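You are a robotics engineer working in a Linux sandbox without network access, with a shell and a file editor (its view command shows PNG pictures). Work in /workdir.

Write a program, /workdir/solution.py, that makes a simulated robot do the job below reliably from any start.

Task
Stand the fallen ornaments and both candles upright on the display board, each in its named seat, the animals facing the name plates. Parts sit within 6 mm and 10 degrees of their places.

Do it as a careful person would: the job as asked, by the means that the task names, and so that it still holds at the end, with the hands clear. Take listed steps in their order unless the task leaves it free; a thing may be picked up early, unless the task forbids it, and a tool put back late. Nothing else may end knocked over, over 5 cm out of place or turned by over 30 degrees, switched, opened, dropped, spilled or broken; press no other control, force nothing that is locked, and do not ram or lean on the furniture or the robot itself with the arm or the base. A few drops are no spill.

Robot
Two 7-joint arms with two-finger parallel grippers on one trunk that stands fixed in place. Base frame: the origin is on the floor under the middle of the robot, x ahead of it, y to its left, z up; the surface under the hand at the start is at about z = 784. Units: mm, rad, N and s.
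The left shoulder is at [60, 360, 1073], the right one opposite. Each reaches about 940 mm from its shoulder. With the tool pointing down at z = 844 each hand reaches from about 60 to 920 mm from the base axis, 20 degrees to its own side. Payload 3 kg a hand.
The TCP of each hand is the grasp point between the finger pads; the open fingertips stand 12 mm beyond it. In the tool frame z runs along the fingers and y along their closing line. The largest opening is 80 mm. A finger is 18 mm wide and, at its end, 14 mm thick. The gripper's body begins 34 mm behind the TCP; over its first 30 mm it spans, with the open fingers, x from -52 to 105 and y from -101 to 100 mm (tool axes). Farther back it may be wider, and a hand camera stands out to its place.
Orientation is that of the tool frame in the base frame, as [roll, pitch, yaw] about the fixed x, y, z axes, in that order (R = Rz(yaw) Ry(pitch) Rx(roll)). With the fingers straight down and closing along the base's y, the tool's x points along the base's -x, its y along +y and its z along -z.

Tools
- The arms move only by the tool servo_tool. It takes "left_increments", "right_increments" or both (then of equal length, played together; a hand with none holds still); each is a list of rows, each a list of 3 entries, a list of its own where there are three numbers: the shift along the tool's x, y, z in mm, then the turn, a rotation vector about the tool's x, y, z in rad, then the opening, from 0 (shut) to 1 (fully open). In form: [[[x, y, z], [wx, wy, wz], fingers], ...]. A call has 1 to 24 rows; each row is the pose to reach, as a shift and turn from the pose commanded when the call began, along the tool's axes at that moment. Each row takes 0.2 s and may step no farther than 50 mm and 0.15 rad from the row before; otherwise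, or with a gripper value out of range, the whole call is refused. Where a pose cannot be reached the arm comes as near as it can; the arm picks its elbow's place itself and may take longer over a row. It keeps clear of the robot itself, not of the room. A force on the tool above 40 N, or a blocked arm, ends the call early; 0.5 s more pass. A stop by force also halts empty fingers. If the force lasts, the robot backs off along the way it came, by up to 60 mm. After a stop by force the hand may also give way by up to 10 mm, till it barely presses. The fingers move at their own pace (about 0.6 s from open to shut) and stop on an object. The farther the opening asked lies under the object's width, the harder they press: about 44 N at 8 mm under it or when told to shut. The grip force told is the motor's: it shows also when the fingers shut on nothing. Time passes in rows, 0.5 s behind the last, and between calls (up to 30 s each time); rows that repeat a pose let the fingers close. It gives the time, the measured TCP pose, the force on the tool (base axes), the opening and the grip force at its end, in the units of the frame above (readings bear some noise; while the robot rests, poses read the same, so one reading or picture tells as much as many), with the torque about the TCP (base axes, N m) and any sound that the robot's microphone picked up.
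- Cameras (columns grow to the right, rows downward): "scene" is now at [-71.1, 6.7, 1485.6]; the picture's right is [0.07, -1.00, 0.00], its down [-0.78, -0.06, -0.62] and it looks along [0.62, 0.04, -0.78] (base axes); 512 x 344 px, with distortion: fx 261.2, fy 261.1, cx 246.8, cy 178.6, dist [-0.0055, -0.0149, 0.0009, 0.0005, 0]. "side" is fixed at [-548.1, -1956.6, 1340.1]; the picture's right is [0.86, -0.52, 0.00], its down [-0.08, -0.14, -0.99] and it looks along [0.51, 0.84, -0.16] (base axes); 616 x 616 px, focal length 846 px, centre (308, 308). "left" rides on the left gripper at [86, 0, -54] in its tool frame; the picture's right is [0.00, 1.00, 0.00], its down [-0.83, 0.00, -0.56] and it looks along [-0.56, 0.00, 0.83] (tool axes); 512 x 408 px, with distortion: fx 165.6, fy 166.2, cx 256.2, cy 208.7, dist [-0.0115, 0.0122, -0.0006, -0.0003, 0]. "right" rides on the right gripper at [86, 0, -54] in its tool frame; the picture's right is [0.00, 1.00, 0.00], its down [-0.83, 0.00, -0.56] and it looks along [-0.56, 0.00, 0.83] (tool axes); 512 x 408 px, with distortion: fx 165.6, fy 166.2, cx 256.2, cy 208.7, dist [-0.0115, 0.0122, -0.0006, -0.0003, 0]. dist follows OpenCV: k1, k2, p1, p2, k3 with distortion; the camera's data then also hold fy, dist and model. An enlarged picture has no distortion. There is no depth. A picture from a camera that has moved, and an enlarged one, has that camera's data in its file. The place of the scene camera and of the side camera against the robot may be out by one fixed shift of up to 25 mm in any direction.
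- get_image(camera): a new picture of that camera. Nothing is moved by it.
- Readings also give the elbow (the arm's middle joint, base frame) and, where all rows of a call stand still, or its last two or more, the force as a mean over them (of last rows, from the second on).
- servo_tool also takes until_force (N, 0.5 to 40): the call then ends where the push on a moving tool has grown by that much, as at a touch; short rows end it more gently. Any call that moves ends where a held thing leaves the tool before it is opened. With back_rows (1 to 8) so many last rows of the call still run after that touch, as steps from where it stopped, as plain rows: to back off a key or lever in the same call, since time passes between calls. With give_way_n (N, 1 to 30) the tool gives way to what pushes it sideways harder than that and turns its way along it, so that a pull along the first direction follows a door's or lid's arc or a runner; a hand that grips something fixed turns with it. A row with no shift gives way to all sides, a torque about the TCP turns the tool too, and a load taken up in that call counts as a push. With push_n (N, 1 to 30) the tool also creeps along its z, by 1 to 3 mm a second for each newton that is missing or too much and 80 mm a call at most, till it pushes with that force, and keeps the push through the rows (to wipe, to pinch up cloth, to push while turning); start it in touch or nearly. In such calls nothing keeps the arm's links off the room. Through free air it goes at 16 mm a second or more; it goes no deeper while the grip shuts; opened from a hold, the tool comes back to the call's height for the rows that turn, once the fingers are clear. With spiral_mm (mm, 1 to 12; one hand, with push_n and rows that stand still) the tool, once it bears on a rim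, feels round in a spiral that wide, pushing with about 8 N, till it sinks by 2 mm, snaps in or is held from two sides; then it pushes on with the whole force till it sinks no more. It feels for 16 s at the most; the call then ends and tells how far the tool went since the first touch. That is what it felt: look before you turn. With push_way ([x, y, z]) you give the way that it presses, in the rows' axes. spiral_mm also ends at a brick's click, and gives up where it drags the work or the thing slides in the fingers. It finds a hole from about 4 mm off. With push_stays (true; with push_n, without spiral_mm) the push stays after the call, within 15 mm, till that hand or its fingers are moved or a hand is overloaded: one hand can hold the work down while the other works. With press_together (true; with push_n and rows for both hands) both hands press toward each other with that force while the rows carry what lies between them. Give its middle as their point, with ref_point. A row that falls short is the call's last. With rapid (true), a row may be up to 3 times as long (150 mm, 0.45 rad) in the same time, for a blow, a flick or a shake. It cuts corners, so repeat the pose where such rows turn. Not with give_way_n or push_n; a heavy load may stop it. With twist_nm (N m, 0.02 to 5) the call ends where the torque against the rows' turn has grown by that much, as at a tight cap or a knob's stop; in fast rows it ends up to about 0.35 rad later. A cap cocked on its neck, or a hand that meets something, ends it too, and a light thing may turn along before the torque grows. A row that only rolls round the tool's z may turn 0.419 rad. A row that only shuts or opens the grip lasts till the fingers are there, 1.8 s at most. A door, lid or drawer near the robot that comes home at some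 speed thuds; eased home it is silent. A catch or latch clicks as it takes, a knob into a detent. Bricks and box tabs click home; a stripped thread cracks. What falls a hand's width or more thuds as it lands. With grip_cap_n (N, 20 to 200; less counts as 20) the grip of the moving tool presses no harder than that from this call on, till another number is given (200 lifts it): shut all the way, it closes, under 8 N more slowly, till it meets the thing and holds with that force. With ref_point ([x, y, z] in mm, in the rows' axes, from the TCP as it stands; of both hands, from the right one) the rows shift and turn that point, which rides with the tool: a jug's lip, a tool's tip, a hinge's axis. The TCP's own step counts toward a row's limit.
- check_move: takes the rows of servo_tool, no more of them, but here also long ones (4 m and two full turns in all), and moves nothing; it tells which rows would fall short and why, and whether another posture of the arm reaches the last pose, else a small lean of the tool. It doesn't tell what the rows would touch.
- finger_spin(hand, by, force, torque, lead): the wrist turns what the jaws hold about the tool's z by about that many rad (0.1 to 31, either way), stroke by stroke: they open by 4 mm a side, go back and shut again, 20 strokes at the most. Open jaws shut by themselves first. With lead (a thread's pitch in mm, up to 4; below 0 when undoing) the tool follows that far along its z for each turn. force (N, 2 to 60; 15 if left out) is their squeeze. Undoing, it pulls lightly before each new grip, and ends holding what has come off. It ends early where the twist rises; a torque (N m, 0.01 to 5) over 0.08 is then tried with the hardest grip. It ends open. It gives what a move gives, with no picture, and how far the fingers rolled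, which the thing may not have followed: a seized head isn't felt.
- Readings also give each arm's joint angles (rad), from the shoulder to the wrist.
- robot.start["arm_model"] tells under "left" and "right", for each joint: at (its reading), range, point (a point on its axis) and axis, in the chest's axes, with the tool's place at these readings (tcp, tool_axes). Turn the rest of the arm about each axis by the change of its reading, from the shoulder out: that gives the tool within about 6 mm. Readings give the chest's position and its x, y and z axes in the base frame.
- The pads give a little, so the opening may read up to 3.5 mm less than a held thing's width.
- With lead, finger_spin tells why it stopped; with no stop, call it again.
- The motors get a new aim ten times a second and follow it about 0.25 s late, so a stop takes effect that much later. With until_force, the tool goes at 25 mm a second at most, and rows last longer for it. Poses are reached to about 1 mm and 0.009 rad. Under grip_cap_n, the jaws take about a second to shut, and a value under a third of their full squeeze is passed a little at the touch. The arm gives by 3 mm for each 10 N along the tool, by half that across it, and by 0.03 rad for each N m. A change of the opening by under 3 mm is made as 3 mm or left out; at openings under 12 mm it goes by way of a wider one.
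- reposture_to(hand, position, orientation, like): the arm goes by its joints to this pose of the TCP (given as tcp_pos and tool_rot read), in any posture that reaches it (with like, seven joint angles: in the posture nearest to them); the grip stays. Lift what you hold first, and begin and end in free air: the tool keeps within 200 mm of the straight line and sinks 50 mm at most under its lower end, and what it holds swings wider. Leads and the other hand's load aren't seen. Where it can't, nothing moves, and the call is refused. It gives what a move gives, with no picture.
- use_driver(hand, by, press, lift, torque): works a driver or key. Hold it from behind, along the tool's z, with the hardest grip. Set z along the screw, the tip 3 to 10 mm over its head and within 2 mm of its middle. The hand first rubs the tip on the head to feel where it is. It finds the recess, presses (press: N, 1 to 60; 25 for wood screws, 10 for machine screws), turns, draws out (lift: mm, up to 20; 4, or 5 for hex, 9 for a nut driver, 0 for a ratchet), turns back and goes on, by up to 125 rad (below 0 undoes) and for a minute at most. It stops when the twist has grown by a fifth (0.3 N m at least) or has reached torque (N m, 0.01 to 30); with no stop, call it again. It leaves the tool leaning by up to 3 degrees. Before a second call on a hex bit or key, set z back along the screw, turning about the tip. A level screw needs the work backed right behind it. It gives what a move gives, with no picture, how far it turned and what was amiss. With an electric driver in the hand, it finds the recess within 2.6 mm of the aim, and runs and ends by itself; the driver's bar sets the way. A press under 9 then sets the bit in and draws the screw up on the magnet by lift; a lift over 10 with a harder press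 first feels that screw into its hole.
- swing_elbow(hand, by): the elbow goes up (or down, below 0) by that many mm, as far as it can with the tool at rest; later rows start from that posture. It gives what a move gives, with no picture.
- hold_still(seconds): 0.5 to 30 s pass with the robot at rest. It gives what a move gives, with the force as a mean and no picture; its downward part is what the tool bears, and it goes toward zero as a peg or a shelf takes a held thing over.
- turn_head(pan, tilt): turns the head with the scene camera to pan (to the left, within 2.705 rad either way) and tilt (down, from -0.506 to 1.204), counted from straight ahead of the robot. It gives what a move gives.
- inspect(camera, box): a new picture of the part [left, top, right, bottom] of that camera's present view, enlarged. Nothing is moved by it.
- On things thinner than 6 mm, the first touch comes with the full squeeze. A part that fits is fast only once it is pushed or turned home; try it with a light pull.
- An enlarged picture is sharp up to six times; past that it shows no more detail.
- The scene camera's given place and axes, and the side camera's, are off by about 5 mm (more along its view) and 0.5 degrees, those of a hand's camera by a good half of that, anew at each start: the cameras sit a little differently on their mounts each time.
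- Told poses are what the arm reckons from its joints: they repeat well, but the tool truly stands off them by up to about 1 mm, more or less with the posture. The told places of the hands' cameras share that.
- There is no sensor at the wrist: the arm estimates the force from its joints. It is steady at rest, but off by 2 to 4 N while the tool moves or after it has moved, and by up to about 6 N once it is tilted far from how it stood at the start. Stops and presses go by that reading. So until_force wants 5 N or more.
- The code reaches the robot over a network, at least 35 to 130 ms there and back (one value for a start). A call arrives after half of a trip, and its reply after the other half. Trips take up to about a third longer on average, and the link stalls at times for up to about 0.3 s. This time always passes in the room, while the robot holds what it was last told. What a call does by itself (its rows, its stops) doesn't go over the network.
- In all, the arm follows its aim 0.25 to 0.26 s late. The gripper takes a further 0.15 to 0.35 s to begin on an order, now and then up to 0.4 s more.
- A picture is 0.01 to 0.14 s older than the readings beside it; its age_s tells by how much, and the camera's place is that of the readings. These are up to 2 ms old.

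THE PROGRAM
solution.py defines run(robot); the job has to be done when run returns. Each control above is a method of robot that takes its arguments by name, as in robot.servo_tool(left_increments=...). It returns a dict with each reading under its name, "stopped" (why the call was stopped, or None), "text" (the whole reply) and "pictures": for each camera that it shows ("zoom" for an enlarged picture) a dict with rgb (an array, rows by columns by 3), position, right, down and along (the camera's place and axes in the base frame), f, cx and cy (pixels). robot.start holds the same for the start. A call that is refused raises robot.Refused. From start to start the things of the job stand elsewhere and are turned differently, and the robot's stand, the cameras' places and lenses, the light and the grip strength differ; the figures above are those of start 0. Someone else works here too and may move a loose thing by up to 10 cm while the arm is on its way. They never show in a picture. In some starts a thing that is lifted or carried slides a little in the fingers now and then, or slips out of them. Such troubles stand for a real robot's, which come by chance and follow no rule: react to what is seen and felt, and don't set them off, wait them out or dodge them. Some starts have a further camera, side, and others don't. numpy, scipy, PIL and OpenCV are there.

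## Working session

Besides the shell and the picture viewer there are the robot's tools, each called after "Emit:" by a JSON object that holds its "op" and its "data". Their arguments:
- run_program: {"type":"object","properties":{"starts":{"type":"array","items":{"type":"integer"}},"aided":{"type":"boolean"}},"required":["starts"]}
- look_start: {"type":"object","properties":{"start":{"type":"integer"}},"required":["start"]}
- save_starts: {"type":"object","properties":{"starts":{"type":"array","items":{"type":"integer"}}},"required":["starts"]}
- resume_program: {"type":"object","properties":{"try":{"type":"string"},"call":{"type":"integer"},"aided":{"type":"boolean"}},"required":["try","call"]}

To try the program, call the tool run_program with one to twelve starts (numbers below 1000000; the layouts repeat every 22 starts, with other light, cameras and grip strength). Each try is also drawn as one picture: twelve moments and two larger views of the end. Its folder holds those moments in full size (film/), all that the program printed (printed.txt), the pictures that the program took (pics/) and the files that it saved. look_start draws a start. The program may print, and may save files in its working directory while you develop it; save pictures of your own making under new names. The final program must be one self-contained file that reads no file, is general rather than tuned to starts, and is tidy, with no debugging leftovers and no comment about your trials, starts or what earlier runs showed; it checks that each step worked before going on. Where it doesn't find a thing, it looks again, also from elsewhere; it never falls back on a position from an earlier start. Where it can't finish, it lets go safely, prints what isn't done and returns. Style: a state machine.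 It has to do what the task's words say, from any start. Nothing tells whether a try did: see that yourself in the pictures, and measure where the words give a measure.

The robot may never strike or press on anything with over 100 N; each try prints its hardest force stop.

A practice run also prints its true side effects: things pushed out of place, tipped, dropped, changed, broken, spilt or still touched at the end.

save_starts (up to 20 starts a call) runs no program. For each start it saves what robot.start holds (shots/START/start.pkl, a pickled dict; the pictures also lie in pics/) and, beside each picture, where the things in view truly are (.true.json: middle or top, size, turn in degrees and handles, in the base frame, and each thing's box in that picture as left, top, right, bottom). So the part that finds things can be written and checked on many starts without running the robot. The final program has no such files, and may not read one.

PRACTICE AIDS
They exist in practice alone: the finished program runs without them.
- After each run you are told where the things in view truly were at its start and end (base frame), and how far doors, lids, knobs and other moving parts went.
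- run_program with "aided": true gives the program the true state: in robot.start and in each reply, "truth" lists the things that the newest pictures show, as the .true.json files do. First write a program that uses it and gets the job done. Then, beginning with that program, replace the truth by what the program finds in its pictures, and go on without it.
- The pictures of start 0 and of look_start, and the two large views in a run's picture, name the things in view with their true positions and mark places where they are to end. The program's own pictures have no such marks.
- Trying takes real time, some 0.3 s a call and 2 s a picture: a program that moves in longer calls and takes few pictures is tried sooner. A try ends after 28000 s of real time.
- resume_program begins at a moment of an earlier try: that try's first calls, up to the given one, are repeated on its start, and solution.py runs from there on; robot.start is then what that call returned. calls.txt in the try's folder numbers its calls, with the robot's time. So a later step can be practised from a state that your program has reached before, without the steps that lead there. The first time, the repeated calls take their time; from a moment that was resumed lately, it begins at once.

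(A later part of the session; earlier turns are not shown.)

```bash
cd /workdir && python3 - <<'EOF'
s=open('/tmp/pb.py').read()
s=s.replace("a,b,zt,ho,hi,ca,cb=P; r=2.","a,b,zt,ho,hi,ca,zo=P; r=2.; cb=ca+7.3")
s=s.replace("(ho,-31,zt-1),(ho,31,zt-1)","(ho,-31,zo),(ho,31,zo)")
s=s.replace("P=np.array([27.,36.,78.8,36.3,34.3,26.9,34.7])","P=np.array([26.8,35.9,81,36.,34.6,26.6,79.])")
s=s.replace("np.where(sil,t,kind!='corner')","np.where(sil,t,kind=='inner')")
s=s.replace("row[:,5]=(kind=='corner')*no_*(1-t); row[:,6]=(kind=='corner')*no_*t","row[:,5]=(kind=='corner')*no_; row[:,6]=(kind=='band')*no[:,2]")
s=s.replace("(2,1.5,1.2,1,1,1)","(2,1.5,1.2,1,1,1,1,1,1,1)").replace("(run,i) in((","(run,i) in(('026_start1',203),('026_start13',191),(")
s=s.replace("    print(P,M)","    if it%3==0: print(P,M)")
open('/tmp/pb.py','w').write(s)
EOF
tools/run.sh /tmp/pb.py 2>&1 | sed 's/array//g; s/  */ /g'
```

```text
[26.83 35.89 81.8 35.76 34.66 26.21 79.85] [-46.46 -41.83 162.61]
[26.7 35.86 82.34 35.44 34.81 25.63 80.59] [-47.01 -41.61 162.84]
[26.68 35.87 82.38 35.18 34.81 25.27 80.52] [-47.46 -41.58 162.69]
[26.65 35.91 82.4 34.85 34.88 24.81 80.22] [-47.73 -41.54 162.64]
[0.04 0.04 0.12 0.1 0.05 0.19 0.24 0.3 0.31 0.3 ]
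('start0', 159) [ 0.5 0.2 -0.4] (83.3, 84) [([ 0., -0., 0.]), ([-0., -0., 0.])] [-1.3 0.5 -0.6 0.6 -0.8 1.3] [0.83 0.33]
('start0', 161) [ 0.5 0.3 -0.5] (84.0, 84) [([ 0., 0., -0.]), ([ 0., -0., -0.])] [-1.4 0.4 -0.5 0.6 -1. 1.4] [0.8 0.32]
('start0', 163) [ 0.3 0.6 -0.5] (83.2, 83) [([-0., 0., -0.]), ([ 0., -0., -0.])] [-1.3 0.1 -0.4 0.8 -1. 1.3] [0.78 0.4 ]
('start0', 171) [ 0.2 1.1 -0.1] (59.7, 60) [([-0., -0., 0.]), ([0., 0., 0.])] [-0.6 -1.1 1.1 0.3 -0.5 -1. ] [0.65 0.39]
('start0', 173) [-0.2 -0.7 0.7] (0.5, 1) [([1.2, 0.6, 0.9]), ([-0., -0., 0.])] [ 0.1 0.1 -0.5 -0.3 0.5 1.1] [0.52 0.68]
('start0', 175) [-0.7 -0.1 1.1] (2.9, 4) [([1.1, 0.3, 0.6]), ([ 0.4, -1.8, -0.3])] [ 0.2 0.5 -0.9 0. -0.5 0.5] [0.5 0.8]
('start0', 177) [-0.5 -0.2 0.4] (3.4, 4) [([ 0.6, -0.3, 0.6]), ([ 1.1, -2.2, -0. ])] [-0.3 0.4 -0.6 0.4 -0.4 0.5] [0.62 0.78]
('start0', 179) [0. 0.2 0.6] (2.5, 3) [([ 0., 0., -0.]), ([ 0.5, -1.7, -0.3])] [-1.3 -0.3 -2.7 0.3 -0. 0.4] [0.44 0.82]
('start0', 181) [-0.9 0. 0. ] (2.4, 3) [([-0. , -0.4, 0.5]), ([ 3.6, -1.7, -0.1])] [-1.6 0.6 0.4 1.9 -0.6 -0.4] [0.3 0.6]
('start1', 197) [-0.6 1.3 -1.1] (10.7, 9) [([0., 0., 0.]), ([ 0., -0., 0.])] [ 0.5 -0.2 -0.8 0.4 -1.7 2.5] [0.62 0.24]
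('start1', 199) [ 0.2 -0.6 0. ] (1.3, 0) [([1.1, 1. , 0.6]), ([ 0.6, -3.4, -0.3])] [-0.2 0.4 -0.7 0.1 -0.1 0.7] [0.53 0.81]
('start1', 201) [ 0.2 -0.2 0.4] (0.6, 1) [([ 0., 0., -0.]), ([ 0.8, -3.4, -0.3])] [-0.7 0.2 -1.8 0.1 0. 0.3] [0.43 0.82]
('start1', 210) [-0.4 -0. -0.9] (4.9, 6) [([0.5, 0.1, 0.2]), ([ 0.5, -3.5, -0.3])] [ 0. 0. -0.2 0.1 -0. 0.5] [0.58 0.85]
('start1', 212) [ 0.6 -1.1 0.2] (10.4, 11) [([-0., 0., 0.]), ([0., 0., 0.])] [ 0.1 0.3 -1.4 -1.1 1.3 1.1] [0.56 0.5 ]
('start1', 214) [ 1.5 -0.8 -0.2] (5.8, 7) [([0., 0., 0.]), ([ 0., -0., 0.])] [-0.9 -0.2 -1.1 -1.4 1.5 1.4] [0.83 0.55]
('start1', 216) [-0.6 -2.2 -0.2] (3.6, 5) [([1.1, 1. , 0.5]), ([ 0., -0., 0.])] [ 0.3 0.3 -0.1 -0.7 1.9 0.7] [0.59 0.5 ]
('start1', 218) [-0.4 -0.4 0. ] (2.5, 4) [([1.4, 1.3, 0.4]), ([ 1., -4., -0.])] [-0.1 0.6 -1.2 0.2 -0.5 1.2] [0.52 0.8 ]
('start1', 220) [ 1.2 -1.4 -1.2] (1.8, 3) [([0.8, 0.4, 0.2]), ([-0., 0., 0.])] [-0.2 -0. 0.5 -0.9 2.3 -0.5] [0.52 0.54]
('start13', 179) [0.6 1.3 3.1] (82.8, 81) [([ 0., -0., 0.]), ([ 0., -0., -0.])] [-1.5 -0.4 -2.7 0.5 -1.6 -2. ] [0.39 0.39]
('start13', 181) [0.7 1.2 3.1] (81.3, 79) [([0., 0., 0.]), ([ 0., 0., -0.])] [-1.6 -0. -2.4 0.6 -1.7 -2.3] [0.53 0.36]
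('start13', 183) [ 0.2 -0.2 0.3] (83.7, 84) [([-0., 0., 0.]), ([ 0., 0., -0.])] [-1. 1. -0.5 0.7 -0.6 -0. ] [0.57 0.5 ]
('start13', 197) [-1. 0.9 -1.2] (0.9, 0) [([ 0.4, -1.4, 0.3]), ([ 0.6, -0.9, -0.3])] [ 0. 0.2 -0.2 0.3 -0.5 0.6] [0.48 0.77]
('start8', 153) [ 3.7 -1.1 1.5] (7.1, 7) [([-0., -0., 0.]), ([ 0., -0., -0.])] [-3. 0.5 -1.1 -2.7 1.2 -1.3] [0.53 0.34]
('band', 0) 4 [-0.01 0.01 0.2 ] clear 0.49
('band', 1) 14 [-0.02 -0.01 -0. ] clear 1.0
('corner', 0) 16 [-0.48 -0.24 0.12] clear 0.76
('foot', 0) 19 [-0.05 0.01 0.1 ] clear 0.71
('foot', 1) 19 [-0.03 -0.02 0.02] clear 0.8
('inner', 0) 4 [0.07 0.09 0.11] clear 0.53
('inner', 1) 14 [0.05 0.07 0.1 ] clear 0.49
('side', 0) 23 [-0.04 -0.01 0.03] clear 0.95
('side', 1) 19 [0.1 0.15 0.23] clear 0.96
('top', 0) 23 [-0.22 -0.13 0.08] clear 0.83
('top', 1) 19 [-0.18 -0.16 -0.05] clear 0.98
```

```bash
cd /workdir && PYTHONPATH=tools python3 - <<'EOF'
from sub import *
sub('src/35_shapes.py','''    side = [([(26.9, 26.9, 8), (34.9, 34.9, 74)], [X, Y], "corner"),
            ([(36.2, -32, 79.5), (36.2, 32, 79.5)], [X, Z], "band"), ([(32.7, 29, 81), (32.7, -29, 81)], [Z], "band")]''',
'''    side = [([(26.4, 26.4, 8), (33.9, 33.9, 72)], [X, Y], "corner"),
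            ([(35.6, -31, 80), (35.6, 31, 80)], [X, Z], "band"), ([(34.8, 31, 81.8), (34.8, -31, 81.8)], [Z], "band")]''')
sub('src/35_shapes.py','[(24.0, 0, 3.0, 3.0), (33.2, 0, 78.0, 3.0)]','[(24.3, 0, 2.5, 2.5), (33.1, 0, 78.6, 3.0)]')
sub('src/30_arm.py','(14, 101, -35.5)','(11, 101, -35.5)')
between('src/66_search.py','def anchored(','def overview(','''def anchored(camera, view, shape, frame):
    """The view set true by the board's edges, or where none show, by those last seen from about here."""
    cell, told = camera.cell, view.told
    if cell.on_board(frame[:3, 3]):
        if camera.anchor and not departs(camera.anchor[0], told, 90, 15):
            view.told = camera.anchor[1] @ told
        board, met = calibrate(cell.board, [view], NEARBY_PLAY, FIXED, cell.screens() + [move_balls(frame, shape.balls)])
        if met > 0.6:
            view.told = cell.board @ inverse(board) @ view.told
            camera.anchor = (told, view.told @ inverse(told)) if camera.hand else None
    return view


''')
sub('src/66_search.py','return anchored(camera.cell, view','return anchored(camera, view')
sub('src/66_search.py','''"""An enlarged picture of a thing. Over the board, the picture's place is set true by the board's edges."""''','''"""An enlarged picture of a thing."""''')
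sub('src/50_camera.py','self.error, self.cast = np.eye(4), np.zeros(3)','self.error, self.cast, self.anchor = np.eye(4), np.zeros(3), None')
between('src/80_skills.py','def measure_load(','def hand_over(','''def measure_load(hand, helper):
    """Sees how the held thing sits in the fingers, with the hand's own camera and one that looks from the side."""
    views = [zoom_on(camera, hand.load.shape, hand.load_pose) for camera in (helper, hand.cell.cameras[hand.name])]
    frame = fit_held(hand.load.shape, hand.load_pose, backed(hand.tool, -PAD_MIDDLE), views, hand.cell.screens())
    hand.grasp = Grasp(inverse(frame) @ hand.tool, hand.grasp.width)
    return views


''')
open('src/54_finder.py','a').write('''

def fit_held(shape, believed, pads, views, screens):
    """The pose of a held thing in two views, from the side and along the fingers. A far slide needs better proof."""
    def tried(guess, reaches):
        frame = fit(shape, guess, views, HELD_PLAY, screens, reaches, pads)
        score = np.average([agreement(shape, frame, view, screens) for view in views], weights=(1 if shape.leafy else 2, 1))
        return score - np.dot(difference(believed, frame, gripped), (0.003, 0.0015)), frame

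    gripped = apply(inverse(believed), pads[:3, 3])
    found = [(0.33, believed), tried(believed, NEAR_SEARCH), tried(believed, WIDE_SEARCH)]
    if max(score for score, _ in found) < GOOD:
        frames = [pads @ pose(turn(Y, swing)) @ inverse(pads) @ believed for swing in range(-40, 41, 8)]
        if abs(unit(views[0].eye - pads[:3, 3]) @ pads[:3, 1]) > 0.3:
            found += [tried(guess, NEAR_SEARCH) for guess in best_matches(views[0], shape, frames, gripped, pads[:3, 1], screens, 3)]
        found += [tried(guess, NEAR_SEARCH) for guess in (frames[4], frames[6])]
    return max(found, key=lambda one: one[0])[1]
''')
between('src/54_finder.py','def held_guesses(','def fit_held(','')
sub('src/54_finder.py','NEAR_SEARCH, WIDE_SEARCH = ','GOOD, SURE, DOUBTFUL = 0.7, 0.5, 0.42\nNEAR_SEARCH, WIDE_SEARCH = ')
sub('src/66_search.py','GOOD, SURE, DOUBTFUL = 0.7, 0.5, 0.42\n','')
sub('dev/offline.py','s.cast=np.zeros(3);','s.cast=np.zeros(3); s.anchor=None;')
EOF
cat > /tmp/potfit.py <<'EOF'
sh=SHAPES['flowers']; ims=[]; M=np.array([-47.6,-41.7,162.6])
for run in ('026_start0','026_start1','026_start13','026_start8'):
    d=load_rec(run); V=d['views']
    idx=[i for i,r in enumerate(V) if r.get('fitted',(0,))[0]=='flowers']
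    for i in idx[::2][:10]:
        c=cell_at(d,i); vs=[d['view'](i),d['view'](i+1)]; h=V[i+1]['cam']; tool=V[i]['hands'][h][0]; bel=V[i]['hands'][h][4]
        if run=='026_start8' and c.on_board(bel[:3,3]): continue
        sft=[]
        for v in vs:
            v.camera.cell=c; v.told=camera_frame(v.rec['picture']); e=v.told; anchored(v.camera,v,sh,bel); sft.append((apply(v.told@inverse(e),bel[:3,3])-bel[:3,3]).round(1))
        tr=[t for t in V[i+1]['truth'] if 'flower' in t['name']][0]; scr=c.screens(); t=time.time()
        f=fit_held(sh,bel,backed(tool,-3),vs,scr); off=np.array([518,round((c.board[1,3]-5)/10)*10+5,801])-c.board[:3,3]
        print(run[4:],i,*sft,np.array([agreement(sh,f,v,scr) for v in vs]),six(inverse(nearest(SEATS[-1].poses(c.board),f))@f).round(1) if c.on_board(f[:3,3]) else '','tilt',round(math.acos(f[2,2])/DEG,1),tr['tilt'],'mid err',(apply(f,M)+off-tr['centre']).round(0))
EOF
tools/run.sh /tmp/potfit.py | sed 's/  */ /g'
```

```text
start0 159 [ 0. -0. 0.] [-0. -0. 0.] [0.79 0.59] tilt 81.7 84 mid err [ 4. -3. 4.]
start0 161 [ 0. 0. -0.] [ 0. -0. -0.] [0.79 0.56] tilt 83.7 84 mid err [ 3. -2. 1.]
start0 163 [-0. 0. -0.] [ 0. -0. -0.] [0.82 0.61] tilt 83.5 83 mid err [ 1. -1. 1.]
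start0 171 [-0. -0. 0.] [0. 0. 0.] [0.66 0.49] tilt 59.0 60 mid err [ 2. -2. 2.]
start0 173 [1.2 0.6 0.9] [ 0.2 -1.6 -0.4] [0.48 0.81] [ 3.5 -0.2 46.3 -0.6 -0.3 0.7] tilt 0.6 1 mid err [-0. 1. -1.]
start0 175 [1.5 0.7 1.3] [ 0.3 -1.9 -0.7] [0.53 0.82] [ 0.6 0.2 15.1 -0.1 2.4 -0.3] tilt 2.4 4 mid err [ 1. 1. -1.]
start0 177 [1.1 0.2 1.5] [ 0.4 -2. -1. ] [0.62 0.8 ] [ 0.2 0.9 3.5 0.6 2.7 -0.1] tilt 2.8 4 mid err [ 0. 1. -0.]
start0 179 [1.2 0.4 1.6] [ 0.3 -1.7 -1.3] [0.57 0.83] [ 2.3 1.6 14.8 2.2 0.3 1.1] tilt 2.3 3 mid err [ 0. 1. -1.]
start0 181 [0.3 0. 1.6] [-2. -1.5 -1.4] [0.41 0.76] [ 2.6 0.9 3.1 2.5 -0.3 0.9] tilt 2.5 3 mid err [-2. 0. -0.]
start1 197 [0. 0. 0.] [ 0. -0. 0.] [0.63 0.41] tilt 11.1 9 mid err [ 0. -3. 3.]
start1 199 [1.1 1. 0.6] [ 0.6 -3.4 -0.3] [0.52 0.81] [ 4.8 -0.5 46.3 -0.5 -1.5 -0. ] tilt 1.6 0 mid err [-0. 2. 0.]
start1 201 [1.4 1.7 0.8] [ 0.9 -3.7 -0.5] [0.5 0.8] [ 2.3 -0.3 14.9 -0.7 -0.3 0.4] tilt 0.7 1 mid err [-0. 1. -1.]
start1 203 [1.2 1. 0.8] [ 0.8 -3.7 -0.8] [0.51 0.77] [-1. 1.5 5.2 1.2 4.7 0.6] tilt 4.8 7 mid err [-2. 1. 0.]
start1 210 [0.7 0.5 0.8] [ 0.6 -3.7 -0.8] [0.55 0.82] [-4. -1.1 47.6 -1.1 4.2 -0.2] tilt 4.3 6 mid err [-0. 1. 1.]
start1 212 [-0. 0. 0.] [0. 0. 0.] [0.52 0.66] tilt 1.8 11 mid err [8. 8. 8.]
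start1 214 [0. 0. 0.] [ 0. -0. 0.] [0.46 0.63] tilt 6.2 7 mid err [-12. -1. -2.]
start1 216 [1.3 1.3 1. ] [ 0.6 -3.7 -0.8] [0.52 0.75] [ 1.1 0.6 44.8 -0.2 3.2 0. ] tilt 3.1 5 mid err [-0. 2. 0.]
start1 218 [2. 2. 1.1] [ 0.4 -4. -1. ] [0.55 0.81] [ 3.3 -1.5 13.8 -0.5 2. 0. ] tilt 2.0 4 mid err [-0. 1. -1.]
start1 220 [1.6 1.1 1.2] [-4.7 -4.1 -1.2] [0.44 0.75] [-1.9 8.7 5.3 10.8 4.6 -2.1] tilt 11.7 3 mid err [-18. -1. -5.]
start13 179 [ 0. -0. 0.] [ 0. -0. -0.] [0.67 0.51] tilt 82.4 81 mid err [-1. -0. -4.]
start13 181 [0. 0. 0.] [ 0. 0. -0.] [0.7 0.51] tilt 80.6 79 mid err [-0. -1. -4.]
start13 183 [-0. 0. 0.] [ 0. 0. -0.] [0.62 0.58] tilt 83.5 84 mid err [ 0. 1. -0.]
start13 191 [-0. -0. -0.] [ 0. -0. 0.] [0.73 0.49] tilt 59.7 60 mid err [ 2. 1. -2.]
start13 193 [ 0.9 -0.9 0.7] [ 1.2 -0.8 0.2] [0.32 0.64] [-5. -0.5 44. -1.1 2.7 1. ] tilt 2.9 6 mid err [ -9. -14. -4.]
start13 195 [ 1.1 -0.7 1. ] [ 0.8 -1. -0.1] [0.46 0.76] [ 1.9 -0. 18.4 0.3 -1.3 -0.7] tilt 1.3 6 mid err [-16. 6. -12.]
start13 197 [ 0.7 -1.2 1. ] [ 0.4 -0.9 -0.3] [0.48 0.78] [ 0.9 0.1 2.6 -0.6 -1.1 1.2] tilt 1.2 0 mid err [ 0. -1. 2.]
start8 153 [-0. -0. 0.] [ 0. -0. -0.] [0.56 0.44] tilt 11.5 7 mid err [-4. -7. 3.]
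```

```bash
cd /workdir && wc -l src/*.py && cat tools/build.sh && ls dev runs | head -80
```

```text
   166 src/10_geometry.py
   158 src/30_arm.py
   278 src/35_shapes.py
    43 src/36_room.py
   239 src/40_hand.py
   152 src/50_camera.py
    94 src/52_board.py
   195 src/54_finder.py
    81 src/60_cell.py
    92 src/62_reach.py
    76 src/64_survey.py
   168 src/66_search.py
   244 src/70_plans.py
   149 src/80_skills.py
   164 src/90_job.py
  2299 total
#!/bin/bash
# usage: tools/build.sh [dev files] : solution.py from the modules and optional dev files
cat /workdir/src/*.py "$@" > /workdir/solution.py; python3 -m py_compile /workdir/solution.py && wc -l /workdir/solution.py
dev:
base.py
big.py
bundle.py
collect.py
common.py
e1.py
e2.py
e3.py
e4.py
e5.py
e6.py
e7.py
e8.py
e9.py
ev1.py
f1.py
fake.py
kin.py
minicell.py
offline.py
only.py
plan0.py
record.py
resume.py
trace.py
turn.py
view.py

runs:
004_start0
005_start0
006_start0
007_start0
008_start0
009_start0
010_start0
011_start0
012_start0
013_start1
014_start12
014_start18
014_start19
014_start2
014_start27
015_start1
016_start0
016_start11
016_start13
016_start16
016_start21
016_start5
017_start0
018_start0
019_start13
020_start13
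021_start1
022_start1
023_start13
024_start0
024_start2
025_start1
025_start10
025_start11
025_start14
025_start15
025_start3
025_start4
025_start5
025_start6
025_start7
025_start8
025_start9
026_start0
026_start1
026_start13
026_start8
027_start8
028_start8
```

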